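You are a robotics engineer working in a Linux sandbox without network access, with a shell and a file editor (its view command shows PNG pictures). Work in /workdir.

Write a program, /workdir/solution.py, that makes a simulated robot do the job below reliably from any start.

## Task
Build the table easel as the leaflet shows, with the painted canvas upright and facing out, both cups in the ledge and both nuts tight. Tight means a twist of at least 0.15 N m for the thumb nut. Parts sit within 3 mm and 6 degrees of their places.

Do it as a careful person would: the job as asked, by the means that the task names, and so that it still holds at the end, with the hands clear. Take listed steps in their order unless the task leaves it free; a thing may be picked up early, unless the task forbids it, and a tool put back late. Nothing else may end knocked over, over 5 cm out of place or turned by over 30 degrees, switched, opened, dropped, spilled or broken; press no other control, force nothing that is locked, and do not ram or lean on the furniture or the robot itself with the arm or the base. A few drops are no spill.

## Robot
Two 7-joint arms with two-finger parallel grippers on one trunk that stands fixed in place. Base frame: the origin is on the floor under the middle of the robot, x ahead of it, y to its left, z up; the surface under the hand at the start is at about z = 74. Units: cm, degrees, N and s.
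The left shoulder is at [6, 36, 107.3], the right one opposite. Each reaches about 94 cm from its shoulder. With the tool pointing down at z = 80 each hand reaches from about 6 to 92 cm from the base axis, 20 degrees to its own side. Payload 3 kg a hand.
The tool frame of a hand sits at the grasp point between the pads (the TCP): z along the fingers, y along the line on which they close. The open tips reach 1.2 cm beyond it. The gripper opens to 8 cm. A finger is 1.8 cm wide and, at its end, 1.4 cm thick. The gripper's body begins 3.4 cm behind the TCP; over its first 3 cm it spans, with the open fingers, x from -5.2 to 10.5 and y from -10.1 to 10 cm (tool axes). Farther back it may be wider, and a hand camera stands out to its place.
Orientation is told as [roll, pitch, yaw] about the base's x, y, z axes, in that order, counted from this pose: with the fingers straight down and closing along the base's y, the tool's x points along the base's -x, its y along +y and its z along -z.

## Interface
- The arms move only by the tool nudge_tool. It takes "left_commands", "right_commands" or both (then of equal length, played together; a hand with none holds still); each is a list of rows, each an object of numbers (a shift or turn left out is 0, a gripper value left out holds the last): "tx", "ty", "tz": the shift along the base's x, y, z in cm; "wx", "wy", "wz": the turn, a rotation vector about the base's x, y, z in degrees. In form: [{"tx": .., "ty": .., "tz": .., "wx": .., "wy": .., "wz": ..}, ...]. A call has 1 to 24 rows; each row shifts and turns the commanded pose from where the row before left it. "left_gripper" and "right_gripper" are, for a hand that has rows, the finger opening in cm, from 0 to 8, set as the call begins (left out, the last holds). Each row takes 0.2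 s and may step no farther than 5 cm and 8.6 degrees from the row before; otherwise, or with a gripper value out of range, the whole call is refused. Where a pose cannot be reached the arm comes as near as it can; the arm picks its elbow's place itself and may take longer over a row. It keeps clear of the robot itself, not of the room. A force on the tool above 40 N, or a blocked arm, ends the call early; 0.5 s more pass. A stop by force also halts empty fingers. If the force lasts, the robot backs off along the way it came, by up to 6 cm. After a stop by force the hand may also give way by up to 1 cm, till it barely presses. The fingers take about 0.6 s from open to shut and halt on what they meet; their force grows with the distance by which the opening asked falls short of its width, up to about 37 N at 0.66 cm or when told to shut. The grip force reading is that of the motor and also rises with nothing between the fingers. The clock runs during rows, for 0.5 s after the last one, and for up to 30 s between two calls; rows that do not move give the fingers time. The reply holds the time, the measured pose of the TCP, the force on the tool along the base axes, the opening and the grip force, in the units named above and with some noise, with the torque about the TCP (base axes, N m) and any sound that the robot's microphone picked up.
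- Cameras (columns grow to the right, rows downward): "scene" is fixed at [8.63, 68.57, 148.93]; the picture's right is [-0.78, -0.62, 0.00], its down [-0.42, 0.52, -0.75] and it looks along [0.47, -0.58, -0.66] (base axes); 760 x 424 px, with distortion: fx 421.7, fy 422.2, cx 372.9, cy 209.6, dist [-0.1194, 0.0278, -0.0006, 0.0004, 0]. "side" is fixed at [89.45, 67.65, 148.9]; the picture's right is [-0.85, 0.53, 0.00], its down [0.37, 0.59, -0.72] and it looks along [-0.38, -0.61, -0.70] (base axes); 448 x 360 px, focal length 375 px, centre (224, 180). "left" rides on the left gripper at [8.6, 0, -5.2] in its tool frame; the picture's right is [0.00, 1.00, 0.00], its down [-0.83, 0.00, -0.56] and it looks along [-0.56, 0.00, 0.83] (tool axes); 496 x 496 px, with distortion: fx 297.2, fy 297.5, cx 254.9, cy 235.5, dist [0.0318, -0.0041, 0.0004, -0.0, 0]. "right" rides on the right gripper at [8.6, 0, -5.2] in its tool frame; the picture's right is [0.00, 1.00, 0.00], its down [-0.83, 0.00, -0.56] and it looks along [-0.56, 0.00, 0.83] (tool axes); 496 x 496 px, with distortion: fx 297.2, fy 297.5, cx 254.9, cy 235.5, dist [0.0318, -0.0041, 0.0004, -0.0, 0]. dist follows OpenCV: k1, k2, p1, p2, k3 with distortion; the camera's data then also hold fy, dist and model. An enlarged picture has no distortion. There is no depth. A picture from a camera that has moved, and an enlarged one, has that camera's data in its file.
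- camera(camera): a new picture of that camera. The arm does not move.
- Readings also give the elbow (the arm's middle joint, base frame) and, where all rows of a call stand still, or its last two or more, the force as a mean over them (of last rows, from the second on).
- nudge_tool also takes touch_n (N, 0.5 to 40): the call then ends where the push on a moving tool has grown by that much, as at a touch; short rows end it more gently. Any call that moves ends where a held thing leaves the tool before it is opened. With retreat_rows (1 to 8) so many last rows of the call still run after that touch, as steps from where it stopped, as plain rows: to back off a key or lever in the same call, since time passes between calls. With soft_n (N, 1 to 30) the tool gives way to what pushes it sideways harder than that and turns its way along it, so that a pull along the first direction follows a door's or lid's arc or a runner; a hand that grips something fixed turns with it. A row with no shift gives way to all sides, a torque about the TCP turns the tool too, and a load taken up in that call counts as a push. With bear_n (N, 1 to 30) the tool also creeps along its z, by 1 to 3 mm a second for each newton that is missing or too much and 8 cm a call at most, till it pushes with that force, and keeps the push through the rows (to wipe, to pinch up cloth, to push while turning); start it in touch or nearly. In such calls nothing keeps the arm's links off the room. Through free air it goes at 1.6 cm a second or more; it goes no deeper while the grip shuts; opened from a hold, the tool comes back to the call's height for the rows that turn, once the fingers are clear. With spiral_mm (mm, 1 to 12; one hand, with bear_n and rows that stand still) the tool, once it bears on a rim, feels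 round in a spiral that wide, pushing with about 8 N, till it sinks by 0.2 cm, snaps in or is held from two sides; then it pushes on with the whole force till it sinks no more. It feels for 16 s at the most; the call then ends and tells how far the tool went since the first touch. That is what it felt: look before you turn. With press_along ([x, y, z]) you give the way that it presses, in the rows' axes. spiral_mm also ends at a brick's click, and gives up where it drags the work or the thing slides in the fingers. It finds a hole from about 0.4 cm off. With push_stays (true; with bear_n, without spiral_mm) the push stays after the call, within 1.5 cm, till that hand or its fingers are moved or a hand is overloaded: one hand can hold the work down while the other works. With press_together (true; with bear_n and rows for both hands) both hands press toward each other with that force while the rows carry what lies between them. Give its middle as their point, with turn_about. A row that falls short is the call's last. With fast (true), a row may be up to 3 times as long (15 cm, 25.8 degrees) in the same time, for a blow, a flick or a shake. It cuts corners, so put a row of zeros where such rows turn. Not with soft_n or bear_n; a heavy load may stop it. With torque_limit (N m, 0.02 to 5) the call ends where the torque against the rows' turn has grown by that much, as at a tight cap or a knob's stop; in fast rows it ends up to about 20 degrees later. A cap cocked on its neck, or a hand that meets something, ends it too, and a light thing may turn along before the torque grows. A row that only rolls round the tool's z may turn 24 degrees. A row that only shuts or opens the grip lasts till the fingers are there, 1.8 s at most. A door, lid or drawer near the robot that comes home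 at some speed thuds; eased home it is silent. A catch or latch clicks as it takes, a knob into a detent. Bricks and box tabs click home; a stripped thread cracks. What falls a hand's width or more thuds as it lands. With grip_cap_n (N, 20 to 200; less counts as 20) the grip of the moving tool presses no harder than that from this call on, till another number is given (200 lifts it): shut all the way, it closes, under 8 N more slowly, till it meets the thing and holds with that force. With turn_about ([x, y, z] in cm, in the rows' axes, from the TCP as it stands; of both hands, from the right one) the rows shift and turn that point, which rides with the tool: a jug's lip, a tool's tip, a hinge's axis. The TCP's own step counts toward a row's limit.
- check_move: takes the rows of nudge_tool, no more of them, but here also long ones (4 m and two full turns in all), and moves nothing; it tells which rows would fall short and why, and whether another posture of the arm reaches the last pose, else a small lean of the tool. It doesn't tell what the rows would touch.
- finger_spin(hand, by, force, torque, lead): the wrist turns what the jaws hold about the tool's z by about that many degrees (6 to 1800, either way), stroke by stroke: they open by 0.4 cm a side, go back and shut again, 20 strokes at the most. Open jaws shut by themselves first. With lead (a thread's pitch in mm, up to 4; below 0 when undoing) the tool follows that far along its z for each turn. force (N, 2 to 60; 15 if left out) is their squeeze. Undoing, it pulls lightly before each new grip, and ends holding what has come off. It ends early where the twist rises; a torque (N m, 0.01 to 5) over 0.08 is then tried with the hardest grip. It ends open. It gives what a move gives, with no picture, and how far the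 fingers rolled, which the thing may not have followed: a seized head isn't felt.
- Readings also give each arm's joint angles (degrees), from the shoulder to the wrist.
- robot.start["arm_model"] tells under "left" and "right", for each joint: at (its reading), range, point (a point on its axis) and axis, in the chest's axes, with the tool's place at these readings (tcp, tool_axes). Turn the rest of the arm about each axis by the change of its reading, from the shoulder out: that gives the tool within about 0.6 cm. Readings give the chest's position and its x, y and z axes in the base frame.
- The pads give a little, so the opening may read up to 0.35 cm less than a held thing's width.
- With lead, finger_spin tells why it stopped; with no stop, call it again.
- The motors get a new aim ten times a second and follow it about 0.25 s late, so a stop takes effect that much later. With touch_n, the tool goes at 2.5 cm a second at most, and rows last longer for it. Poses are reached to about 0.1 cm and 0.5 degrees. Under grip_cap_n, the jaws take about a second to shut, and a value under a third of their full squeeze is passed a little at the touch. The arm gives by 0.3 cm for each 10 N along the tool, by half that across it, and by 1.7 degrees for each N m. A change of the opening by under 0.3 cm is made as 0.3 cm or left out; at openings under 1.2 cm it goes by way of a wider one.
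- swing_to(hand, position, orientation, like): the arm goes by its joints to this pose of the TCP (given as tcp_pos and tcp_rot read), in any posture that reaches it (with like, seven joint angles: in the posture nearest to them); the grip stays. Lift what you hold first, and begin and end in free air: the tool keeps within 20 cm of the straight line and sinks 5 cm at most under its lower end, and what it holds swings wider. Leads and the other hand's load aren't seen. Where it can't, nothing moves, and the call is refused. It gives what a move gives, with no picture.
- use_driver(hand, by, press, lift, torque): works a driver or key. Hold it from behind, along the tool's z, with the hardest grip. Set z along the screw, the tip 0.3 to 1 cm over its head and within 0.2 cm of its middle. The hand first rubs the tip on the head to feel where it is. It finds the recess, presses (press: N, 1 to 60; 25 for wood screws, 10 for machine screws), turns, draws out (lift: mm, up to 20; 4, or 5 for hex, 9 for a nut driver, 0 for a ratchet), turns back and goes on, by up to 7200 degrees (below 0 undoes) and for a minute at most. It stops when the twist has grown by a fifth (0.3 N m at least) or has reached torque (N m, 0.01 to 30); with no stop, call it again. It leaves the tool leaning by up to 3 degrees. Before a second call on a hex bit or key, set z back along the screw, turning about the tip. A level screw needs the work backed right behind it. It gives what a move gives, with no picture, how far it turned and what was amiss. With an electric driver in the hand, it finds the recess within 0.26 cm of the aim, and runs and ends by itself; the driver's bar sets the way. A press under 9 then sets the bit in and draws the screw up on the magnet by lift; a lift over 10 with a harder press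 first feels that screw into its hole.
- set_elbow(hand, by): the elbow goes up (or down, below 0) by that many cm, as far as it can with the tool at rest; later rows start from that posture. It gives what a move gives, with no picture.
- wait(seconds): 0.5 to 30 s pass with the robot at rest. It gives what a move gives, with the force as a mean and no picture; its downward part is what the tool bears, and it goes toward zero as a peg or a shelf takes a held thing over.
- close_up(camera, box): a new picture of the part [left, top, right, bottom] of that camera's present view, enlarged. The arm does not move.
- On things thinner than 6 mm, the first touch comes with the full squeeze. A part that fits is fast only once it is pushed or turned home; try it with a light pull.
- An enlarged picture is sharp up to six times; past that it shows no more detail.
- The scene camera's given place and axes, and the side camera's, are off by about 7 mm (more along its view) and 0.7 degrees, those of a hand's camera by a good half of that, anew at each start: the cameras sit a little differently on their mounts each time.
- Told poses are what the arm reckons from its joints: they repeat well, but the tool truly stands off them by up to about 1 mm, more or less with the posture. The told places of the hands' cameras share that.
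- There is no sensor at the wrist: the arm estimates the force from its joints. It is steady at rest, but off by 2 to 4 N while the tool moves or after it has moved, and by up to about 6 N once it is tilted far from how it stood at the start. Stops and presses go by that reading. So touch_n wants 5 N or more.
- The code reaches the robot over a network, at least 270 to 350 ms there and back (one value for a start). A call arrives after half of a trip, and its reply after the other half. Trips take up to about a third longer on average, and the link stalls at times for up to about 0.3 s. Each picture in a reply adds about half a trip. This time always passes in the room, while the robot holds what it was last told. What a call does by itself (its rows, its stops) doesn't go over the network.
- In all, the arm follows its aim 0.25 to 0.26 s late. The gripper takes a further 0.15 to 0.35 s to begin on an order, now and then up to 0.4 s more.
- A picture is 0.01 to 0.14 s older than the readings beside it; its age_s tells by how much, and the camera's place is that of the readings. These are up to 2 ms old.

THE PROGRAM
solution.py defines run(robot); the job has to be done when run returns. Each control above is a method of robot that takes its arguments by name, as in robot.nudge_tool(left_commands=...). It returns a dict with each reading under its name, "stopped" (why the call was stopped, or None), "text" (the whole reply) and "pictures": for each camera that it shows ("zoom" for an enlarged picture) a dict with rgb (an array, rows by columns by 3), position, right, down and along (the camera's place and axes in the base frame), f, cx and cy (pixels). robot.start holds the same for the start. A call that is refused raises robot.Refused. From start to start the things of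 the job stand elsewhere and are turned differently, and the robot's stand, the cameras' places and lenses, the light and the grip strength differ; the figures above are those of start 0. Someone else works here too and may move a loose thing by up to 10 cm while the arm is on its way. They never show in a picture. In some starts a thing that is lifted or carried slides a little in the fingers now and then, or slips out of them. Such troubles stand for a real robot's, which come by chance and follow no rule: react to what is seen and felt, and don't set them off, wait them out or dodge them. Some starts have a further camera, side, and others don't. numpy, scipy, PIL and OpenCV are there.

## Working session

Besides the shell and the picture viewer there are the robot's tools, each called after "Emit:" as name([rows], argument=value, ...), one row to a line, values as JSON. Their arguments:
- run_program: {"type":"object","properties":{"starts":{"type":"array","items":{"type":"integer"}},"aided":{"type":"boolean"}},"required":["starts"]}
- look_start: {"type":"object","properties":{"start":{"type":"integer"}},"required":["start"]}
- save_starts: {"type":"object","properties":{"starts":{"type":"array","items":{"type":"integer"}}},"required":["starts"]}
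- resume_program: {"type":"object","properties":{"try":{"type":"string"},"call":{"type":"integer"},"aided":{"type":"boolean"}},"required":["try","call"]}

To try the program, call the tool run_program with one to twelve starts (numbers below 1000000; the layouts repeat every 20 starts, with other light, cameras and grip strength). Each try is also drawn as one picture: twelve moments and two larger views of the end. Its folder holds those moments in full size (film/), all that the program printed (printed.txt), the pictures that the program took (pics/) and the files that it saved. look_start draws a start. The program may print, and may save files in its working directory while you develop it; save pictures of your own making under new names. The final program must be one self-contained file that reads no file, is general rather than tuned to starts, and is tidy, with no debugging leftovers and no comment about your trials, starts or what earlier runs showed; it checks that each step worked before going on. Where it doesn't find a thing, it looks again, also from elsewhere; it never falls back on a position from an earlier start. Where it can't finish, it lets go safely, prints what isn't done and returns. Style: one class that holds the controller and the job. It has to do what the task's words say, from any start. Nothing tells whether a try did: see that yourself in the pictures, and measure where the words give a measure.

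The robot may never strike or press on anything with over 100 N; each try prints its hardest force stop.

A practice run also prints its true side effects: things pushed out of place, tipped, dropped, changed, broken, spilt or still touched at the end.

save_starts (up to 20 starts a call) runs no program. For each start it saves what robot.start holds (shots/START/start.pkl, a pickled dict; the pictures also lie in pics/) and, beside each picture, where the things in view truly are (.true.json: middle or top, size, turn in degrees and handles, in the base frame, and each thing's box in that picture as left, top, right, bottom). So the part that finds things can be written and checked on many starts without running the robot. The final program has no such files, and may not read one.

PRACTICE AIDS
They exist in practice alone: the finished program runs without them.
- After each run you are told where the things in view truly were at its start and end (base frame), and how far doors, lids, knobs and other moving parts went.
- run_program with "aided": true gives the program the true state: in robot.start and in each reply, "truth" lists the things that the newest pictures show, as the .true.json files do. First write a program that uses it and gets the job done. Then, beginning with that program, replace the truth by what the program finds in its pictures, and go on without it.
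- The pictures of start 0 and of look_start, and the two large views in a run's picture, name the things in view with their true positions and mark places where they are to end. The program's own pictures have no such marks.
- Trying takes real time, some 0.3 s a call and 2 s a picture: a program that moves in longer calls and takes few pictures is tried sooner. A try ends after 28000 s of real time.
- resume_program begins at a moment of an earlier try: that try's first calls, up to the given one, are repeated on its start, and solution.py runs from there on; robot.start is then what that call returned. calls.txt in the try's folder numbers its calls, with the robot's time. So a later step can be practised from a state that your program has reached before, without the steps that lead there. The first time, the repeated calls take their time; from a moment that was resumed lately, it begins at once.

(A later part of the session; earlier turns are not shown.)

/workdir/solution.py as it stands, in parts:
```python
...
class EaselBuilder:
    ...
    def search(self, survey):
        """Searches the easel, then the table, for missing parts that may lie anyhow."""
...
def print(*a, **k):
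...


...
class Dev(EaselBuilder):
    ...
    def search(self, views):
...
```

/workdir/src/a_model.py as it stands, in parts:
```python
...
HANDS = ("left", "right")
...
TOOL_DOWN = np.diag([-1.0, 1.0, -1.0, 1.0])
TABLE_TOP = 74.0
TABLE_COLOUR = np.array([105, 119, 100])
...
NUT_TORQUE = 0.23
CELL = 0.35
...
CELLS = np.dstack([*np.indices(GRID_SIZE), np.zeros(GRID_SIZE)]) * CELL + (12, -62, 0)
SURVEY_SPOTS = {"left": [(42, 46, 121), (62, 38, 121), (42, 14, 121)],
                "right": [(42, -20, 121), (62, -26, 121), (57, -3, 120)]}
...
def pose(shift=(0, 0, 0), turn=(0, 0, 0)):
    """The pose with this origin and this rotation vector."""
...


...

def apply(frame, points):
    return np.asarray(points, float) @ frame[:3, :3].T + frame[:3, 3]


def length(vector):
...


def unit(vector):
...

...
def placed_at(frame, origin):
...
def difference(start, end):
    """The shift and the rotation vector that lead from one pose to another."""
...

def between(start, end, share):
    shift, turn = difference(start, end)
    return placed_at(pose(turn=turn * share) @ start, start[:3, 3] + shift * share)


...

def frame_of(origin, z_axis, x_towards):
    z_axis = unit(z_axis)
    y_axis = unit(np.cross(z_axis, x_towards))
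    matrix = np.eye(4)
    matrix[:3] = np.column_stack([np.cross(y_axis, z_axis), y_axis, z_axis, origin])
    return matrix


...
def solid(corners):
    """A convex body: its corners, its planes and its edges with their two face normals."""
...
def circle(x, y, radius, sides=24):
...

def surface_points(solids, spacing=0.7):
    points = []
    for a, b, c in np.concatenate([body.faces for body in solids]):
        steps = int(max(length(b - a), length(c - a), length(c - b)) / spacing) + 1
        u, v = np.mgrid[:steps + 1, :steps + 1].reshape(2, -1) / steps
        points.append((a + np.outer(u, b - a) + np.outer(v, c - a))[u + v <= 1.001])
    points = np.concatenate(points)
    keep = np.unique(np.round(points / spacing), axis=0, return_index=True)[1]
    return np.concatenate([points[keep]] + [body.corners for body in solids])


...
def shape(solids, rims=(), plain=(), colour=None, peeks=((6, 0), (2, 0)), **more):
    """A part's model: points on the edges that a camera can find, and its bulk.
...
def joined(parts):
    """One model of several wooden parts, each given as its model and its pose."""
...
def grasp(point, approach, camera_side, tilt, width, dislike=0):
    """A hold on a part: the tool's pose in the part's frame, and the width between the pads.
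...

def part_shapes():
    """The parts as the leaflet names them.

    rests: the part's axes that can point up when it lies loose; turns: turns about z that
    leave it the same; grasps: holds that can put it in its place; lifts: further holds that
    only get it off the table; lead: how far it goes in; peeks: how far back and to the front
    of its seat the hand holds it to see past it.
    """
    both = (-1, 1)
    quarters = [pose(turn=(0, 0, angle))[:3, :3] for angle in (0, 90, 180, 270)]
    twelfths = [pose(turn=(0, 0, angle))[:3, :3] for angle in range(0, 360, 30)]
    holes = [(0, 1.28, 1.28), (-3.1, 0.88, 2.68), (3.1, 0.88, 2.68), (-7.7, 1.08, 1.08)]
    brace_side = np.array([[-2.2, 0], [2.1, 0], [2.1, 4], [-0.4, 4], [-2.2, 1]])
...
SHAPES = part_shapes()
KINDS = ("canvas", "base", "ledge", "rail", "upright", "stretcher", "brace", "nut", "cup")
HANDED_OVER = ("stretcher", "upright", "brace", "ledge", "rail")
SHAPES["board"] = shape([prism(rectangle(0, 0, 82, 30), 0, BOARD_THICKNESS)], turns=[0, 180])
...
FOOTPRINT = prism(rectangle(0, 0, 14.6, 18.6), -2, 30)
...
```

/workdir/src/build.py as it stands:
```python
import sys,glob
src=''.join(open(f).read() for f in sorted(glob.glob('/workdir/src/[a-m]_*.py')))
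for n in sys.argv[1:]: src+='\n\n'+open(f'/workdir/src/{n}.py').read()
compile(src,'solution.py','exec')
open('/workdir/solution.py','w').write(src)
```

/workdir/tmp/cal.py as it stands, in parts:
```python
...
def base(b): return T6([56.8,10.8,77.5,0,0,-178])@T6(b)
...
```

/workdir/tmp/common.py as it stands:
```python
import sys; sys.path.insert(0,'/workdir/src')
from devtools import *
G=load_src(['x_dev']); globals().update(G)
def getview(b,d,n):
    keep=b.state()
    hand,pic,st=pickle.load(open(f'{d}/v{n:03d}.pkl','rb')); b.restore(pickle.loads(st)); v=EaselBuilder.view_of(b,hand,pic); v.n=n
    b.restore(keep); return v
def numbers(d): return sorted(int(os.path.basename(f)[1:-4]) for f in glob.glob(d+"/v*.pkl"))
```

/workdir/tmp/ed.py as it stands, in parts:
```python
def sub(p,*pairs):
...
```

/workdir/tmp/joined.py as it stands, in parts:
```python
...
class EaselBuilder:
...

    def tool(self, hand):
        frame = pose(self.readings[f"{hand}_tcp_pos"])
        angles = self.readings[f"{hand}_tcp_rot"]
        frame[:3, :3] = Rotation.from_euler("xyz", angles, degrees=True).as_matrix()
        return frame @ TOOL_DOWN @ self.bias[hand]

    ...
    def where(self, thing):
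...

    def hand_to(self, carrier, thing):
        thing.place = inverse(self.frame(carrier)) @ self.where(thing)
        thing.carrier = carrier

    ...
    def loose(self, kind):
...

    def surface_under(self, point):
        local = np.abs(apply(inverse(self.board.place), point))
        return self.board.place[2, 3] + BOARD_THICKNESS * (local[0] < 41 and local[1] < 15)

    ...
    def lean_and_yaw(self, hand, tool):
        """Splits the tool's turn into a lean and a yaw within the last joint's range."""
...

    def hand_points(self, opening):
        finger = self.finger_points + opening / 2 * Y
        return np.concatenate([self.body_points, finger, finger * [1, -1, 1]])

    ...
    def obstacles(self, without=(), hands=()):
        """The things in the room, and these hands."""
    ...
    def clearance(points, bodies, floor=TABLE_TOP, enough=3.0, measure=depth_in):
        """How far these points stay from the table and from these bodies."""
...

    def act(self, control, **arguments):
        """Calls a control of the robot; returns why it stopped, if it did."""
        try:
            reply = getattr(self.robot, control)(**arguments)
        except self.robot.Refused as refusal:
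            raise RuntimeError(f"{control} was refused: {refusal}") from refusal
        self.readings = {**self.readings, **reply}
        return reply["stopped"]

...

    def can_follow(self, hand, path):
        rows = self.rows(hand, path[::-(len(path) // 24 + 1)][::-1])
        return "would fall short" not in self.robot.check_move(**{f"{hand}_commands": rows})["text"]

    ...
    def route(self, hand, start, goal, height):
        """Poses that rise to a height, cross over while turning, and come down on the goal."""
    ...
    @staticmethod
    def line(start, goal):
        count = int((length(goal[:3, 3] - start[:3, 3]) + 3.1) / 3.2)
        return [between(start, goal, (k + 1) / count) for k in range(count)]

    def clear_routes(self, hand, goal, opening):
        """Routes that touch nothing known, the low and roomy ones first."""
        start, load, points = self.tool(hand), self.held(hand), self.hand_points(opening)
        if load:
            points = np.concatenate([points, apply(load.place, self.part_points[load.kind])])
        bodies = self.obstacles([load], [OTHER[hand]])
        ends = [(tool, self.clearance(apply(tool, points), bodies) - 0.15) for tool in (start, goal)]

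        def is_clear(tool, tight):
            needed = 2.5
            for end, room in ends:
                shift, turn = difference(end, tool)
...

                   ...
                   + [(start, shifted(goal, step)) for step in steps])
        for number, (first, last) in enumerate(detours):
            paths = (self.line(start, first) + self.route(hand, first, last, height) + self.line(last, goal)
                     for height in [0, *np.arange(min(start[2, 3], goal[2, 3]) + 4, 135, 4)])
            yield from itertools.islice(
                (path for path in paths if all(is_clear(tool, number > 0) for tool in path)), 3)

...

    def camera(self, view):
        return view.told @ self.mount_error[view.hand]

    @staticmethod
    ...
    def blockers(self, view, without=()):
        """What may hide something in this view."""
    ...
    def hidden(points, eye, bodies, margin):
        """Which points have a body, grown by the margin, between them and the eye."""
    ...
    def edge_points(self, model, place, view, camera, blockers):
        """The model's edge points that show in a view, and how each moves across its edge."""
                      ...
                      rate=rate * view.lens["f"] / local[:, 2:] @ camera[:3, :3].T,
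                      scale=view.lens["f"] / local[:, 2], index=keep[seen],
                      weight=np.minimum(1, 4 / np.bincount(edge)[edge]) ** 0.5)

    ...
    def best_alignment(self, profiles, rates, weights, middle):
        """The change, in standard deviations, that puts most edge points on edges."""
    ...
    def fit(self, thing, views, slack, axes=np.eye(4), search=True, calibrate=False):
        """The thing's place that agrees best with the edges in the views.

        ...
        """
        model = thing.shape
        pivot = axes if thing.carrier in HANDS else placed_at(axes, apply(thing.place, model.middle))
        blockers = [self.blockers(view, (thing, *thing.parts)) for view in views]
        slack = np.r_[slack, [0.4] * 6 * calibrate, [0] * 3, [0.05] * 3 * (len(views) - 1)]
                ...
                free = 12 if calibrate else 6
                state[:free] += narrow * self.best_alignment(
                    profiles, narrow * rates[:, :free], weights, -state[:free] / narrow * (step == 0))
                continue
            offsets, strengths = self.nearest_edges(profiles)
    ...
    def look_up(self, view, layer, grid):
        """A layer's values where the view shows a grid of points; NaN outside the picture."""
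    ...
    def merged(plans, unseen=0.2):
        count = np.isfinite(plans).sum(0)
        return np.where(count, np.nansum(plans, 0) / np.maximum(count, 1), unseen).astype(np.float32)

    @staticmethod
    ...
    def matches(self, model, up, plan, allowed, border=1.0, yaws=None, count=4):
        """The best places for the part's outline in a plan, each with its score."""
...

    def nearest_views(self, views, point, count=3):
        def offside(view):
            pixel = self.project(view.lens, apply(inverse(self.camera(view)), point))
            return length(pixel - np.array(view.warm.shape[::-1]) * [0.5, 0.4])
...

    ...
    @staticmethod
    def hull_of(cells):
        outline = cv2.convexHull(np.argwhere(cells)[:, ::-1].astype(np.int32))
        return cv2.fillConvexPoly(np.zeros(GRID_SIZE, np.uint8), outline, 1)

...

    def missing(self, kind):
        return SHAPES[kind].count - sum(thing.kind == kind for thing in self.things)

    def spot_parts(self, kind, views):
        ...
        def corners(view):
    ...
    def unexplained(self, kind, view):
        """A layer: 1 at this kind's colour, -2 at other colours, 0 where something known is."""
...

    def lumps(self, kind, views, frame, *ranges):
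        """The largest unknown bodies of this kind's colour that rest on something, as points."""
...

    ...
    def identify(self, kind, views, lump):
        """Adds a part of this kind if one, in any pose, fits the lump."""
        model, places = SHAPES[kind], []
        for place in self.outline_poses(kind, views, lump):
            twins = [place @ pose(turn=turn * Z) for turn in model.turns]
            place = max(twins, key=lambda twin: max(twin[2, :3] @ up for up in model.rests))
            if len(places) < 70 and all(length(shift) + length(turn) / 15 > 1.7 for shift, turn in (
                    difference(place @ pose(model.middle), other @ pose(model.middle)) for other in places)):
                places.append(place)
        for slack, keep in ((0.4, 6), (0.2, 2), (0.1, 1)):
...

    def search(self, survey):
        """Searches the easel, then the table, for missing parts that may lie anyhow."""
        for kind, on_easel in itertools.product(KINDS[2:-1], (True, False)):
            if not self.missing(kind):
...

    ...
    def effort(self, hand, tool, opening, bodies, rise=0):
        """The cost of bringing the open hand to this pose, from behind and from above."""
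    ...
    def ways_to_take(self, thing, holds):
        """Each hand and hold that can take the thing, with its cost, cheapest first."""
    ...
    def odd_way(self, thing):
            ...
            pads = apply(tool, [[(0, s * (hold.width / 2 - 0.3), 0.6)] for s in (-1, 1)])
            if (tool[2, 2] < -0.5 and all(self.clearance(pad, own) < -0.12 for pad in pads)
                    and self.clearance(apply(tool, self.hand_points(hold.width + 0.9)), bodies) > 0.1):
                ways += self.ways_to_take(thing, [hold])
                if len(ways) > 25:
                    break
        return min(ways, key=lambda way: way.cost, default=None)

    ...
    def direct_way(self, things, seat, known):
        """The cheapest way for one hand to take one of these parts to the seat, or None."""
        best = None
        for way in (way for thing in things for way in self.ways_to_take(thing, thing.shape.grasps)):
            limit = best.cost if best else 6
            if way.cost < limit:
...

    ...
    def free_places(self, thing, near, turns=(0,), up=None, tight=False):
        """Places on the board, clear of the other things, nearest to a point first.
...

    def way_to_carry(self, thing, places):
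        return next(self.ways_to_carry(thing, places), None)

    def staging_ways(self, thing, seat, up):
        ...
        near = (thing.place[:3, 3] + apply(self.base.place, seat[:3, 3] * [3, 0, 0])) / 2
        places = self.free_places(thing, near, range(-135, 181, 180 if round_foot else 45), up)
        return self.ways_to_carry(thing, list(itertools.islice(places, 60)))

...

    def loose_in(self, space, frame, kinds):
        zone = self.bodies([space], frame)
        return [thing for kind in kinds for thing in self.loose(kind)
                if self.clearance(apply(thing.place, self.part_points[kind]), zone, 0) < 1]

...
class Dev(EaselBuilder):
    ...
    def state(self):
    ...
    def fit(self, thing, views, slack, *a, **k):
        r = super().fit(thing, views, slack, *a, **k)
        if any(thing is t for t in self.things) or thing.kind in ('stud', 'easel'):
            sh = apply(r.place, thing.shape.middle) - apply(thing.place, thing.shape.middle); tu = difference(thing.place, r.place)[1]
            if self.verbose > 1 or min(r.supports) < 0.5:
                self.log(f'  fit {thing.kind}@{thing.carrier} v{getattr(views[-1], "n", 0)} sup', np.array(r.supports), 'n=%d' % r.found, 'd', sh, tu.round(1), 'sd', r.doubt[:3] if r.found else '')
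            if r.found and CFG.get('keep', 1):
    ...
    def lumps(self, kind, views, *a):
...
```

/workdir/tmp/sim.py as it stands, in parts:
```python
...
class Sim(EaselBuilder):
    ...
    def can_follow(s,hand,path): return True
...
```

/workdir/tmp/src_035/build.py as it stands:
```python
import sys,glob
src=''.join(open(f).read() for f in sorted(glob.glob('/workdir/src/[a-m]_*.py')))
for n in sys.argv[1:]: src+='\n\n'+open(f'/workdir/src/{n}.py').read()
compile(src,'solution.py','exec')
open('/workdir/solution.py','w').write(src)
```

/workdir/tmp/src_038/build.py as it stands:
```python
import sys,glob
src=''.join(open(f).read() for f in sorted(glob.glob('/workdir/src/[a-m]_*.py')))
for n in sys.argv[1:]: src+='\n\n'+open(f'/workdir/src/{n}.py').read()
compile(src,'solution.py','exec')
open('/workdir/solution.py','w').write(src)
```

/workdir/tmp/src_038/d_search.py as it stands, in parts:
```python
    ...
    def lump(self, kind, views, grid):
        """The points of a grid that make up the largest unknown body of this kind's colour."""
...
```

```bash
cd /workdir; cp -r src tmp/src_040; awk 'length>100 {print FILENAME":"FNR": "$0}' src/[a-m]_*.py; python3 src/build.py; python3 -m pyflakes solution.py 2>&1 | head; python3 - <<'E'
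import ast,re,collections
s=open('/workdir/solution.py').read()
t=ast.parse(s)
names=[n.name for n in ast.walk(t) if isinstance(n,ast.FunctionDef)]
for n in names:
    if len(re.findall(r'\b'+n+r'\b',s))<2: print('unused',n)
print('nodoc',[n.name for n in ast.walk(t) if isinstance(n,ast.FunctionDef) and not ast.get_docstring(n)])
for n in t.body:
    if isinstance(n,ast.Assign):
        for x in n.targets:
            if isinstance(x,ast.Name) and len(re.findall(r'\b'+x.id+r'\b',s))<2: print('unused',x.id)
kw=collections.Counter(k.arg for n in ast.walk(t) if isinstance(n,ast.Call) and getattr(n.func,'id','')=='Record' for k in n.keywords if k.arg)
for k in kw:
    if not re.search(r'\.'+k+r'\b',s): print('field unused',k)
E
wc solution.py; cat tmp/ed.py
```

```text
src/a_model.py:207:         solids=[solid(apply(frame, body.corners)) for model, frame in parts for body in model.solids],
src/a_model.py:244:     return ([grasp((aside * s, 0, 0.25), Z, -s * X, tilt, width) for s in (-1, 1) for tilt in (30, 42)]
src/a_model.py:245:             + [grasp((aside * s, (width / 2 - 0.6) * up, 0.9), -up * Y, side * s * X, -tilt * side, 1.8)
src/a_model.py:334:             lifts=[grasp(1.7 * Z + 0.7 * s * Z, -s * Z, q @ X, 0, 3) for q in twelfths for s in both]
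src/a_model.py:339:                     for tilt, offset, dislike in ((-30, 0, 0), (-48, 0.15, 1.5)) for q in twelfths]),
src/b_motion.py:232:         (lean0, yaw0, bearing), (lean1, yaw1, _) = (self.lean_and_yaw(hand, t) for t in (start, goal))
src/b_motion.py:254:         ends = [(tool, self.clearance(apply(tool, points), bodies) - 0.15) for tool in (start, goal)]
src/b_motion.py:268:             paths = (self.line(start, first) + self.route(hand, first, last, height) + self.line(last, goal)
src/c_vision.py:21:         return local[..., :2] / np.maximum(local[..., 2:], 0.5) * lens["f"] + [lens["cx"], lens["cy"]]
src/c_vision.py:64:                 bodies += self.bodies(thing.shape.solids, self.frame(thing.carrier, view) @ thing.place)
src/c_vision.py:89:         keep = np.flatnonzero(outline | (model.sharp & (facing.min(1) > 0) & (facing.max(1) > 0.15)))
src/c_vision.py:139:             wide = (ndimage.gaussian_filter1d(wide, width, axis=1) + response / 3) * weights[:, None]
src/c_vision.py:167:         pivot = axes if thing.carrier in HANDS else placed_at(axes, apply(thing.place, model.middle))
src/c_vision.py:200:                     profiles, narrow * rates[:, :free], weights, -state[:free] / narrow * (step == 0))
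src/c_vision.py:214:         return Record(place=place, remount=remount, found=found.sum(), expected=weights.sum(), marks=marks,
src/d_find.py:43:         return np.where(count, np.nansum(plans, 0) / np.maximum(count, 1), unseen).astype(np.float32)
src/d_find.py:115:         found = self.matches(SHAPES["board"], Z, 1 - green, self.hull_of(large), 3, range(-120, -59))
src/d_find.py:190:             return np.sqrt(strength.clip(0)) * (1 - cv2.dilate(np.uint8(view.warm), np.ones((9, 9))))
src/d_find.py:194:         blurred = np.array([cv2.GaussianBlur(plan, (0, 0), 1 / CELL) for plan in np.nan_to_num(plans)])
src/d_find.py:196:         score -= cv2.medianBlur(cv2.resize(score, None, fx=0.2, fy=0.2), 5).repeat(5, 0).repeat(5, 1) * 2
src/d_find.py:249:         """Whether the view is grey with bright spots where the cup would be; it mirrors the table."""
src/d_find.py:251:         disc = [middle + (x, y, 0) for radius in (0.3, 0.6, 0.9, 1.2) for x, y in circle(0, 0, radius)]
src/d_search.py:24:         layers = np.nan_to_num([self.look_up(view, self.unexplained(kind, view), flat) for view in views])
src/d_search.py:29:         return [lump for lump in lumps if len(lump) > 20 and self.clearance(lump, self.obstacles()) < 1][:3]
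src/d_search.py:43:             turned = Rotation.from_rotvec(random.normal(0, width / 3, middles.shape)).as_matrix() @ turns
src/d_search.py:46:                 facing = np.abs(unit(view.told[:3, 3] - lump.mean(0)) @ turned @ unit(normals[pick]).T)
src/d_search.py:49:             middles[better], turns[better], scores[better] = moved[better], turned[better], values[better]
src/d_search.py:60:                     difference(place @ pose(model.middle), other @ pose(model.middle)) for other in places)):
src/d_search.py:77:                 lumps = self.lumps(kind, views, self.base.place, *np.s_[-18:18:0.4, -16:16:0.4, 0:28:0.4])
src/d_search.py:79:                 lumps = self.lumps(kind, survey, self.board.place, *np.s_[-48:48:0.5, -24:20:0.5, 0:6:0.5])
src/e_plan.py:42:         own, bodies, ways = self.bodies(thing.shape.solids, thing.place), self.obstacles([self.board]), []
src/e_plan.py:48:                     and self.clearance(apply(tool, self.hand_points(hold.width + 0.9)), bodies) > 0.1):
src/e_plan.py:69:         for way in (way for thing in things for way in self.ways_to_take(thing, thing.shape.grasps)):
src/e_plan.py:159:                     cost, tried = self.effort(way.hand, tool, way.hold.width + 1.2, bodies), tried + 1
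src/e_plan.py:161:                         best = Record(**{**vars(way), "cost": way.cost + cost}, place=place, twin=twin)
src/e_plan.py:195:         """A way to give one of these parts a handier rest, or an open place that both hands reach."""
src/e_plan.py:200:                 places = (place for place in self.free_places(thing, middle, range(-135, 181, 45), up)
src/e_plan.py:210:         """A way to move a part from beside these ones or, if they lie free, from beside the easel."""
src/e_plan.py:212:         if any(self.ways_to_take(thing, thing.shape.lifts + thing.shape.grasps) for thing in things):
src/e_plan.py:218:         others = [other for kind in KINDS[2:] if kind != things[0].kind for other in self.loose(kind)]
src/f_handle.py:33:         """The fit next to the known place or, if that one is poor, a better one from farther off."""
src/f_handle.py:72:             tints = tints[np.isfinite(tints) & ~self.hidden(face, eye, self.blockers(view, [canvas]), 0.5)]
src/f_handle.py:82:         model = joined([(self.base.shape, np.eye(4))] + [(part.shape, part.place) for part in parts])
src/f_handle.py:84:         height = self.surface_under(origin) + np.clip(origin[2] - self.surface_under(origin), -0.2, 0.2)
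src/f_handle.py:331:             things, known = self.loose_in(FOOTPRINT, self.base.place, [kind]) or self.loose(kind), {}
src/f_handle.py:364:         stopped = self.act("finger_spin", hand=hand, by=degrees, lead=1, force=20, torque=NUT_TORQUE)
python3.13: No module named pyflakes
unused run
unused __init__
nodoc ['inverse', 'apply', 'length', 'unit', 'shifted', 'placed_at', 'between', 'frame_of', 'heading', 'rectangle', 'circle', 'surface_points', 'run', 'turned', '__init__', 'tool', 'opening', 'add_thing', 'forget', 'where', 'hand_to', 'held', 'loose', 'surface_under', 'hand_points', 'can_follow', 'line', 'told_camera', 'camera', 'merged', 'nearest_views', 'hull_of', 'whiteness', 'missing', 'way_to_carry', 'corners_of', 'nearest_hand', 'set_grip', 'loose_in', 'seated', 'is_clear', 'sample', 'offside', 'corners', 'gap']
field unused index
field unused marks
field unused doubt
  2013  12341 106588 solution.py
def sub(p,*pairs):
    p='/workdir/src/'+p+'.py'
    s=open(p).read()
    for a,b in zip(pairs[::2],pairs[1::2]):
        assert a in s,(p,a)
        s=s.replace(a,b)
    open(p,'w').write(s)
def cut(p,start,end,new):
    p='/workdir/src/'+p+'.py'
    s=open(p).read()
    a=s.index(start); b=s.index(end,a) if end else len(s)
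    open(p,'w').write(s[:a]+new+s[b:])
```

```bash
cd /workdir/tmp; cat > e.py <<'E'
from ed import *
sub('a_model',
'''    return Record(
        solids=[solid(apply(frame, body.corners)) for model, frame in parts for body in model.solids],
''','''    return Record(
        solids=[solid(apply(frame, body.corners))
                for model, frame in parts for body in model.solids],
''',
'''    return ([grasp((aside * s, 0, 0.25), Z, -s * X, tilt, width) for s in (-1, 1) for tilt in (30, 42)]
            + [grasp((aside * s, (width / 2 - 0.6) * up, 0.9), -up * Y, side * s * X, -tilt * side, 1.8)
               for s in (-1, 1) for up in (-1, 1) for side, tilt in ((-1, 25), (-1, 0), (1, 0))])
''','''    edge = width / 2 - 0.6
    return ([grasp((aside * s, 0, 0.25), Z, -s * X, tilt, width)
             for s in (-1, 1) for tilt in (30, 42)]
            + [grasp((aside * s, edge * up, 0.9), -up * Y, side * s * X, -tilt * side, 1.8)
               for s in (-1, 1) for up in (-1, 1) for side, tilt in ((-1, 25), (-1, 0), (1, 0))])
''',
'''            lifts=[grasp(1.7 * Z + 0.7 * s * Z, -s * Z, q @ X, 0, 3) for q in twelfths for s in both]
''','''            lifts=[grasp((1.7 + 0.7 * s) * Z, -s * Z, q @ X, 0, 3) for q in twelfths for s in both]
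''',
'''                    for tilt, offset, dislike in ((-30, 0, 0), (-48, 0.15, 1.5)) for q in twelfths]),
''','''                    for tilt, offset, dislike in ((-30, 0, 0), (-48, 0.15, 1.5))
                    for q in twelfths]),
''',
'''def apply(frame, points):
''','''def apply(frame, points):
    """Points of a frame, in the axes in which that frame is given."""
''',
'''def between(start, end, share):
''','''def between(start, end, share):
    """The pose that lies this share of the way from one pose to another."""
''',
'''def frame_of(origin, z_axis, x_towards):
''','''def frame_of(origin, z_axis, x_towards):
    """The pose with this origin and z axis whose x axis comes nearest to a direction."""
''',
'''def surface_points(solids, spacing=0.7):
''','''def surface_points(solids, spacing=0.7):
    """Points spread evenly over the faces of these solids, and their corners."""
''',
'''def part_shapes():
    """The parts as the leaflet names them.

    rests: the part's axes that can point up when it lies loose; turns: turns about z that
''','''def part_shapes():
    """The parts as the leaflet names them.

    rests: the part's axes that can point up when it lies loose; turns: turns about z that
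''')
sub('b_motion',
'''        (lean0, yaw0, bearing), (lean1, yaw1, _) = (self.lean_and_yaw(hand, t) for t in (start, goal))
''','''        lean0, yaw0, bearing = self.lean_and_yaw(hand, start)
        lean1, yaw1, _ = self.lean_and_yaw(hand, goal)
''',
'''        ends = [(tool, self.clearance(apply(tool, points), bodies) - 0.15) for tool in (start, goal)]
''','''        ends = [(end, self.clearance(apply(end, points), bodies) - 0.15) for end in (start, goal)]
''',
'''        for number, (first, last) in enumerate(detours):
            paths = (self.line(start, first) + self.route(hand, first, last, height) + self.line(last, goal)
                     for height in [0, *np.arange(min(start[2, 3], goal[2, 3]) + 4, 135, 4)])
''','''        heights = [0, *np.arange(min(start[2, 3], goal[2, 3]) + 4, 135, 4)]
        for number, (first, last) in enumerate(detours):
            paths = (self.line(start, first) + self.route(hand, first, last, height)
                     + self.line(last, goal) for height in heights)
''',
'''    def tool(self, hand):
''','''    def tool(self, hand):
        """A hand's pose: its coarse reading, refined by the place that its last picture told."""
''',
'''    def hand_to(self, carrier, thing):
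''','''    def hand_to(self, carrier, thing):
        """Lets a thing ride with another carrier from where it is now."""
''',
'''    def surface_under(self, point):
''','''    def surface_under(self, point):
        """The height of the board, or of the table beside it, under a point."""
''',
'''    def hand_points(self, opening):
''','''    def hand_points(self, opening):
        """Points on the hand's surface at this opening, in its tool frame."""
''',
'''    def can_follow(self, hand, path):
''','''    def can_follow(self, hand, path):
        """Asks the robot whether the arm reaches all of these poses."""
''',
'''    def line(start, goal):
''','''    def line(start, goal):
        """Poses on the straight way to a goal, a row apart."""
''')
sub('c_vision',
'''        return local[..., :2] / np.maximum(local[..., 2:], 0.5) * lens["f"] + [lens["cx"], lens["cy"]]
''','''        slopes = local[..., :2] / np.maximum(local[..., 2:], 0.5)
        return slopes * lens["f"] + [lens["cx"], lens["cy"]]
''',
'''                bodies += self.bodies(thing.shape.solids, self.frame(thing.carrier, view) @ thing.place)
''','''                place = self.frame(thing.carrier, view) @ thing.place
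                bodies += self.bodies(thing.shape.solids, place)
''',
'''        keep = np.flatnonzero(outline | (model.sharp & (facing.min(1) > 0) & (facing.max(1) > 0.15)))
''','''        crease = model.sharp & (facing.min(1) > 0) & (facing.max(1) > 0.15)
        keep = np.flatnonzero(outline | crease)
''',
'''scale=view.lens["f"] / local[:, 2], index=keep[seen],''','''scale=view.lens["f"] / local[:, 2],''',
'''            wide = (ndimage.gaussian_filter1d(wide, width, axis=1) + response / 3) * weights[:, None]
''','''            wide = ndimage.gaussian_filter1d(wide, width, axis=1) + response / 3
            wide = wide * weights[:, None]
''',
'''        model = thing.shape
        pivot = axes if thing.carrier in HANDS else placed_at(axes, apply(thing.place, model.middle))
''','''        model, pivot = thing.shape, axes
        if thing.carrier not in HANDS:
            pivot = placed_at(axes, apply(thing.place, model.middle))
''',
'''                state[:free] += narrow * self.best_alignment(
                    profiles, narrow * rates[:, :free], weights, -state[:free] / narrow * (step == 0))
''','''                middle = -state[:free] / narrow * (step == 0)
                state[:free] += narrow * self.best_alignment(
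                    profiles, narrow * rates[:, :free], weights, middle)
''',
'''found=found.sum(), expected=weights.sum(), marks=marks,
                      support=found.sum() / weights.sum(),
                      doubt=np.sqrt(np.diag(np.linalg.inv(normal)))[:6] * slack[:6],
''','''found=found.sum(), expected=weights.sum(),
                      support=found.sum() / weights.sum(),
''',
'''    def camera(self, view):
''','''    def camera(self, view):
        """The camera's pose for a view, corrected for how it sits on the hand."""
''')
sub('d_find',
'''        count = np.isfinite(plans).sum(0)
        return np.where(count, np.nansum(plans, 0) / np.maximum(count, 1), unseen).astype(np.float32)
''','''        """The mean of the plans, with a fixed value where none shows anything."""
        count = np.isfinite(plans).sum(0)
        return np.float32(np.where(count, np.nansum(plans, 0) / np.maximum(count, 1), unseen))
''',
'''        found = self.matches(SHAPES["board"], Z, 1 - green, self.hull_of(large), 3, range(-120, -59))
''','''        found = self.matches(SHAPES["board"], Z, 1 - green, self.hull_of(large), 3,
                             range(-120, -59))
''',
'''            return np.sqrt(strength.clip(0)) * (1 - cv2.dilate(np.uint8(view.warm), np.ones((9, 9))))
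''','''            wood = cv2.dilate(np.uint8(view.warm), np.ones((9, 9)))
            return np.sqrt(strength.clip(0)) * (1 - wood)
''',
'''        blurred = np.array([cv2.GaussianBlur(plan, (0, 0), 1 / CELL) for plan in np.nan_to_num(plans)])
''','''        blurred = np.array([cv2.GaussianBlur(plan, (0, 0), 1 / CELL)
                            for plan in np.nan_to_num(plans)])
''',
'''        score -= cv2.medianBlur(cv2.resize(score, None, fx=0.2, fy=0.2), 5).repeat(5, 0).repeat(5, 1) * 2
''','''        background = cv2.medianBlur(cv2.resize(score, None, fx=0.2, fy=0.2), 5)
        score -= 2 * background.repeat(5, 0).repeat(5, 1)
''',
'''        """Whether the view is grey with bright spots where the cup would be; it mirrors the table."""
''','''        """Whether the view is grey with bright spots where the cup would be.

        The steel may mirror some of the table's green.
        """
''',
'''        disc = [middle + (x, y, 0) for radius in (0.3, 0.6, 0.9, 1.2) for x, y in circle(0, 0, radius)]
''','''        disc = [middle + (x, y, 0) for r in (0.3, 0.6, 0.9, 1.2) for x, y in circle(0, 0, r)]
''',
'''    def nearest_views(self, views, point, count=3):
''','''    def nearest_views(self, views, point, count=3):
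        """The views that have a point nearest to their middle."""
''',
'''    def hull_of(cells):
''','''    def hull_of(cells):
        """The cells of the table's grid that lie within the convex hull of these."""
''',
'''    def missing(self, kind):
''','''    def missing(self, kind):
        """How many parts of this kind have no known place."""
''')
sub('d_search',
'''        layers = np.nan_to_num([self.look_up(view, self.unexplained(kind, view), flat) for view in views])
''','''        layers = np.nan_to_num([self.look_up(view, self.unexplained(kind, view), flat)
                                for view in views])
''',
'''        return [lump for lump in lumps if len(lump) > 20 and self.clearance(lump, self.obstacles()) < 1][:3]
''','''        bodies = self.obstacles()
        return [lump for lump in lumps if len(lump) > 20 and self.clearance(lump, bodies) < 1][:3]
''',
'''            turned = Rotation.from_rotvec(random.normal(0, width / 3, middles.shape)).as_matrix() @ turns
''','''            nudges = Rotation.from_rotvec(random.normal(0, width / 3, middles.shape))
            turned = nudges.as_matrix() @ turns
''',
'''                facing = np.abs(unit(view.told[:3, 3] - lump.mean(0)) @ turned @ unit(normals[pick]).T)
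''','''                sight = unit(view.told[:3, 3] - lump.mean(0))
                facing = np.abs(sight @ turned @ unit(normals[pick]).T)
''',
'''            middles[better], turns[better], scores[better] = moved[better], turned[better], values[better]
''','''            middles[better], turns[better] = moved[better], turned[better]
            scores[better] = values[better]
''',
'''            if len(places) < 70 and all(length(shift) + length(turn) / 15 > 1.7 for shift, turn in (
                    difference(place @ pose(model.middle), other @ pose(model.middle)) for other in places)):
''','''            gaps = (difference(place @ centre, other @ centre) for other in places)
            if len(places) < 70 and all(length(s) + length(t) / 15 > 1.7 for s, t in gaps):
''',
'''        model, places = SHAPES[kind], []
''','''        model, centre, places = SHAPES[kind], pose(SHAPES[kind].middle), []
''',
'''                lumps = self.lumps(kind, views, self.base.place, *np.s_[-18:18:0.4, -16:16:0.4, 0:28:0.4])
''','''                lumps = self.lumps(kind, views, self.base.place, ROUND_EASEL)
''',
'''                lumps = self.lumps(kind, survey, self.board.place, *np.s_[-48:48:0.5, -24:20:0.5, 0:6:0.5])
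''','''                lumps = self.lumps(kind, survey, self.board.place, ROUND_BOARD)
''',
'views, frame, *ranges):','views, frame, ranges):')
sub('a_model','''SURVEY_SPOTS =''','''ROUND_EASEL = np.s_[-18:18:0.4, -16:16:0.4, 0:28:0.4]
ROUND_BOARD = np.s_[-48:48:0.5, -24:20:0.5, 0:6:0.5]
SURVEY_SPOTS =''')
sub('e_plan',
'''        own, bodies, ways = self.bodies(thing.shape.solids, thing.place), self.obstacles([self.board]), []
''','''        own = self.bodies(thing.shape.solids, thing.place)
        bodies, ways = self.obstacles([self.board]), []
''',
'''            if (tool[2, 2] < -0.5 and all(self.clearance(pad, own) < -0.12 for pad in pads)
                    and self.clearance(apply(tool, self.hand_points(hold.width + 0.9)), bodies) > 0.1):
                ways += self.ways_to_take(thing, [hold])
                if len(ways) > 25:
                    break
''','''            if tool[2, 2] > -0.5 or any(self.clearance(pad, own) > -0.12 for pad in pads):
                continue
            if self.clearance(apply(tool, self.hand_points(hold.width + 0.9)), bodies) > 0.1:
                ways += self.ways_to_take(thing, [hold])
            if len(ways) > 25:
                break
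''',
'''        best = None
        for way in (way for thing in things for way in self.ways_to_take(thing, thing.shape.grasps)):
''','''        best = None
        for way in (way for part in things for way in self.ways_to_take(part, part.shape.grasps)):
''',
'''                    cost, tried = self.effort(way.hand, tool, way.hold.width + 1.2, bodies), tried + 1
                    if cost < 2 and way.cost + cost < best.cost:
                        best = Record(**{**vars(way), "cost": way.cost + cost}, place=place, twin=twin)
''','''                    cost = self.effort(way.hand, tool, way.hold.width + 1.2, bodies)
                    tried += 1
                    if cost < 2 and way.cost + cost < best.cost:
                        best = Record(**vars(way), place=place, twin=twin)
                        best.cost += cost
''',
'''"""A way to give one of these parts a handier rest, or an open place that both hands reach."""''',
'''"""A way to give one of these parts a handier rest, or a place that both hands reach."""''',
'''                places = (place for place in self.free_places(thing, middle, range(-135, 181, 45), up)
''','''                places = (place for place in self.free_places(thing, middle, EIGHTHS, up)
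''',
'''        places = self.free_places(thing, near, range(-135, 181, 180 if round_foot else 45), up)
''','''        places = self.free_places(thing, near, EIGHTHS[::4] if round_foot else EIGHTHS, up)
''',
'''"""A way to move a part from beside these ones or, if they lie free, from beside the easel."""''',
'''"""A way to move a part from beside these ones or, if they lie free, from the easel."""''',
'''        if any(self.ways_to_take(thing, thing.shape.lifts + thing.shape.grasps) for thing in things):
''','''        if any(self.ways_to_take(part, part.shape.lifts + part.shape.grasps) for part in things):
''',
'''        others = [other for kind in KINDS[2:] if kind != things[0].kind for other in self.loose(kind)]
''','''        others = [part for kind in SMALL_KINDS if kind != things[0].kind for part in self.loose(kind)]
'''.replace('''[part for kind in SMALL_KINDS if kind != things[0].kind for part in self.loose(kind)]''','''[other for kind in SMALL_KINDS if kind != things[0].kind
                  for other in self.loose(kind)]'''),
'''    def way_to_carry(self, thing, places):
''','''    def way_to_carry(self, thing, places):
        """The way to the first of these places that one hand can move the thing to, or None."""
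''')
sub('a_model','''KINDS = ("canvas", "base", "ledge", "rail", "upright", "stretcher", "brace", "nut", "cup")
''','''WOODEN_KINDS = ("ledge", "rail", "upright", "stretcher", "brace", "nut")
SMALL_KINDS = (*WOODEN_KINDS, "cup")
KINDS = ("canvas", "base", *SMALL_KINDS)
''','''TABLE_TOP =''','''EIGHTHS = range(-135, 181, 45)
TABLE_TOP =''')
sub('d_search','KINDS[2:-1]','WOODEN_KINDS')
sub('g_job','KINDS[2:]','SMALL_KINDS','''    def loose_in(self, space, frame, kinds):
''','''    def loose_in(self, space, frame, kinds):
        """The loose parts of these kinds that lie in a space or right beside it."""
''')
sub('f_handle',
'''"""The fit next to the known place or, if that one is poor, a better one from farther off."""''',
'''"""The fit next to the known place or, if that is poor, a better one from farther off."""''',
'''            tints = tints[np.isfinite(tints) & ~self.hidden(face, eye, self.blockers(view, [canvas]), 0.5)]
''','''            hidden = self.hidden(face, eye, self.blockers(view, [canvas]), 0.5)
            tints = tints[np.isfinite(tints) & ~hidden]
''',
'''        model = joined([(self.base.shape, np.eye(4))] + [(part.shape, part.place) for part in parts])
        origin = self.base.place[:3, 3]
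        height = self.surface_under(origin) + np.clip(origin[2] - self.surface_under(origin), -0.2, 0.2)
''','''        model = joined([(self.base.shape, np.eye(4)), *((p.shape, p.place) for p in parts)])
        origin = self.base.place[:3, 3]
        surface = self.surface_under(origin)
        height = np.clip(origin[2], surface - 0.2, surface + 0.2)
''',
'''            things, known = self.loose_in(FOOTPRINT, self.base.place, [kind]) or self.loose(kind), {}
''','''            things = self.loose_in(FOOTPRINT, self.base.place, [kind]) or self.loose(kind)
            known = {}
''',
'''        stopped = self.act("finger_spin", hand=hand, by=degrees, lead=1, force=20, torque=NUT_TORQUE)
''','''        stopped = self.act("finger_spin", hand=hand, by=degrees, lead=1, force=20,
                           torque=NUT_TORQUE)
''')
sub('x_dev','''        r = super().fit(thing, views, slack, *a, **k)
''','''        r = super().fit(thing, views, slack, *a, **k); r.marks = [Dev.mark]
''',", 'sd', r.doubt[:3] if r.found else '')",")",
'''    def act(self, control''','''    def edge_points(self, *a):
        Dev.mark = super().edge_points(*a)
        return Dev.mark
    def act(self, control''')
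E
python3 e.py; cd ..;  awk 'length>100 {print FILENAME":"FNR": "$0}' src/[a-m]_*.py; python3 src/build.py; cat tmp/sim.py; grep -n "bias" src/[a-m]*.py
```

```text
# planner-level simulation: sim.py [seed] layouts...
from common import *
import re
STATES={}
for f in sorted(glob.glob('/workdir/runs/*/state_-1.pkl')):
    STATES[int(re.search(r'_start(\d+)',f).group(1))%20]=f
class Sim(EaselBuilder):
    restore=Dev.restore
    notes=None
    def note(s,*a): s.notes.append(' '.join(map(str,a)))
    def set_tool(s,hand,T):
        s.readings[hand+'_tcp_pos']=T[:3,3].copy()
        s.readings[hand+'_tcp_rot']=Rotation.from_matrix(T[:3,:3]@np.diag([-1,1,-1])).as_euler('xyz',degrees=True)
    def follow(s,hand,path,step=0,grip=None,rest=0,**o):
        if grip is not None: s.readings[hand+'_opening']=min(8,grip) if grip else s.width
        if len(path):
            s.set_tool(hand,path[-1]); q=s.posture(hand,path[-1])
            if q is not None: s.readings[hand+"_joint angles"]=q
        s.calls+=1
    def act(s,control,**a):
        if control=='swing_to': s.set_tool(a['hand'],pose(a['position'],a['orientation'])@TOOL_DOWN)
        if control=='finger_spin':
            th=s.held(a['hand'])
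            return 'torque'
    def can_follow(s,hand,path): return True
    def snap(s,*a,**k): return None
    def locate(s,*a,**k): pass
    def check_hold(s,hand): pass
    def find_seat(s,kind,seat,*a): return seat
    def find_easel(s,*a,**k): return True
    def inspect(s,thing): thing.place=thing.seat
    def take(s,hand,thing,hold):
        s.width=hold.width; t=s.where(thing)@hold.frame
        s.note(hand[0].upper()+('h' if thing.carrier else '')+':'+thing.kind[:3]) 
        super().take(hand,thing,hold)
    def set_down(s,*a):
        s.note('down'); super().set_down(*a)
    def way_cost(s): pass
def load(L):
    o=offline(STATES[L]); b=Sim(o.robot); b.restore(o.state()); b.notes=[]; b.calls=0
    b.bias={h:np.eye(4) for h in HANDS}
    T=truth(L)
    for name,kind,up in (('dipper cup','cup',Z),('upright','upright',Y)):
        for t in T:
            if t['name']==name and b.missing(kind) and all(length(apply(u.place,u.shape.middle)[:2]-t['centre'][:2])>2 for u in b.loose(kind)):
                c=np.array([*t['centre'][:2],0.]); c[2]=b.surface_under(c)
                b.add_thing(kind,b.resting(SHAPES[kind],up,183 if kind=='upright' else 0,c))
    return b
def disturb(b,rng,thing,anyrest):
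    for _ in range(50):
        c=apply(thing.place,thing.shape.middle); a=rng.uniform(0,6.28); r=rng.uniform(3,10)
        spot=c+r*np.array([np.cos(a),np.sin(a),0]); spot[2]=b.surface_under(spot)
        up=thing.shape.rests[rng.integers(len(thing.shape.rests))] if anyrest else max(thing.shape.rests,key=lambda ax:thing.place[2,:3]@ax)
        yaw=heading(pose(turn=swing(thing.place[:3,:3]@up,Z))@thing.place@inverse(b.resting(thing.shape,up,0)))
        pl=b.resting(thing.shape,up,rng.uniform(0,360) if anyrest else yaw+rng.uniform(-30,30),spot)
        pts=apply(pl,b.part_points[thing.kind])
        pl=shifted(pl,(max(b.surface_under(p) for p in apply(pl,thing.shape.corners))-spot[2])*Z)
        if b.clearance(pts,b.obstacles([thing,b.board]),0)>(0.3 if anyrest else 1) and (np.abs(apply(inverse(b.board.place),spot))[:2]<(42,19)).all():
            thing.place=pl; return
def simulate(L,seed=0,stop=None):
    b=load(L); rng=np.random.default_rng(seed*100+L); t0=time.process_time(); bad=0; worst=0
    for n,(name,f,a) in enumerate([('base',b.position_base,())]+[(k,b.do_step,(k,s)) for k,s in STEPS]):
        if seed and name!='canvas' and b.loose(name):
            r=rng.random()
            if r<.5: disturb(b,rng,b.loose(name)[0],r<.25)
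        if stop==n-1: return b
        t1=time.process_time()
        try: f(*a); b.note('|')
        except RuntimeError as e:
            b.note(f'\n   !!{n-1} {name}: {e}',[(apply(t.place,t.shape.middle).round(1),t.place[2,:3].round(1)) for t in b.loose(name)],'\n'); bad+=1
            for h in HANDS:
                if b.held(h): b.held(h).carrier=None; t=None
                b.set_tool(h,pose((58,58*SIDE[h],112),20*SIDE[h]*Z)@TOOL_DOWN)
            if name=='base': b.base.place=b.site()
            elif not b.seated(a[1]):
                t=b.loose(name)[0]; t.carrier='base'; t.place=t.seat=a[1]
        worst=max(worst,time.process_time()-t1)
    print(f'L{L} s{seed} bad={bad} {time.process_time()-t0:.0f}s max {worst:.0f}s',' '.join(b.notes) if bad or os.environ.get('V') else 'downs=%d'%b.notes.count('down'),flush=True)
if __name__=='__main__':
    for L in map(int,sys.argv[2:]): simulate(L,int(sys.argv[1]))
src/b_motion.py:18:        self.bias = {hand: np.eye(4) for hand in HANDS}
src/b_motion.py:45:        return frame @ TOOL_DOWN @ self.bias[hand]
src/c_vision.py:40:        self.bias[hand] = self.bias[hand] @ inverse(self.tool(hand)) @ view.frames[hand]
```

```bash
cd /workdir/tmp; cat > e.py <<'E'
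from ed import *
sub('b_motion','''"""A hand's pose: its coarse reading, refined by the place that its last picture told."""''','''"""A hand's pose as read, kept in step with the camera's place in its last picture."""''')
E
python3 e.py; cd ..; cat tmp/common.py | head -30; export OMP_NUM_THREADS=1; grep -n "find_front" tmp/sim.py; sed -i 's/    def check_hold(s,hand): pass/    def check_hold(s,hand): pass\n    def check_way_round(s,*a): pass\n    def find_front(s,*a): pass/' tmp/sim.py; cd tmp; time python3 sim.py 3 3 7 2>&1 | tail; cd ..; python3 src/build.py; diff <(cat tmp/src_040/[a-m]_*.py) solution.py | grep -c '^[<>]'
```

```text
import sys; sys.path.insert(0,'/workdir/src')
from devtools import *
G=load_src(['x_dev']); globals().update(G)
def getview(b,d,n):
    keep=b.state()
    hand,pic,st=pickle.load(open(f'{d}/v{n:03d}.pkl','rb')); b.restore(pickle.loads(st)); v=EaselBuilder.view_of(b,hand,pic); v.n=n
    b.restore(keep); return v
def numbers(d): return sorted(int(os.path.basename(f)[1:-4]) for f in glob.glob(d+"/v*.pkl"))
L3 s3 bad=0 117s max 48s downs=4
L7 s3 bad=1 197s max 132s R:nut down R:bas down | L:str Rh:str | L:upr | L:upr | L:bra Rh:bra | L:bra Rh:bra | L:bra down R:bra Lh:bra | L:bra down R:nut down L:bra down R:bra down 
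   !!6 brace: there is no way to take the brace [(array([ 50.6, -13.5,  77.4]), array([ 0.,  0., -1.]))] 
 L:led | R:can | R:rai | R:nut | L:nut | R:cup | L:cup |
176
real	5m16.490s
user	5m15.769s
sys	0m0.180s
```

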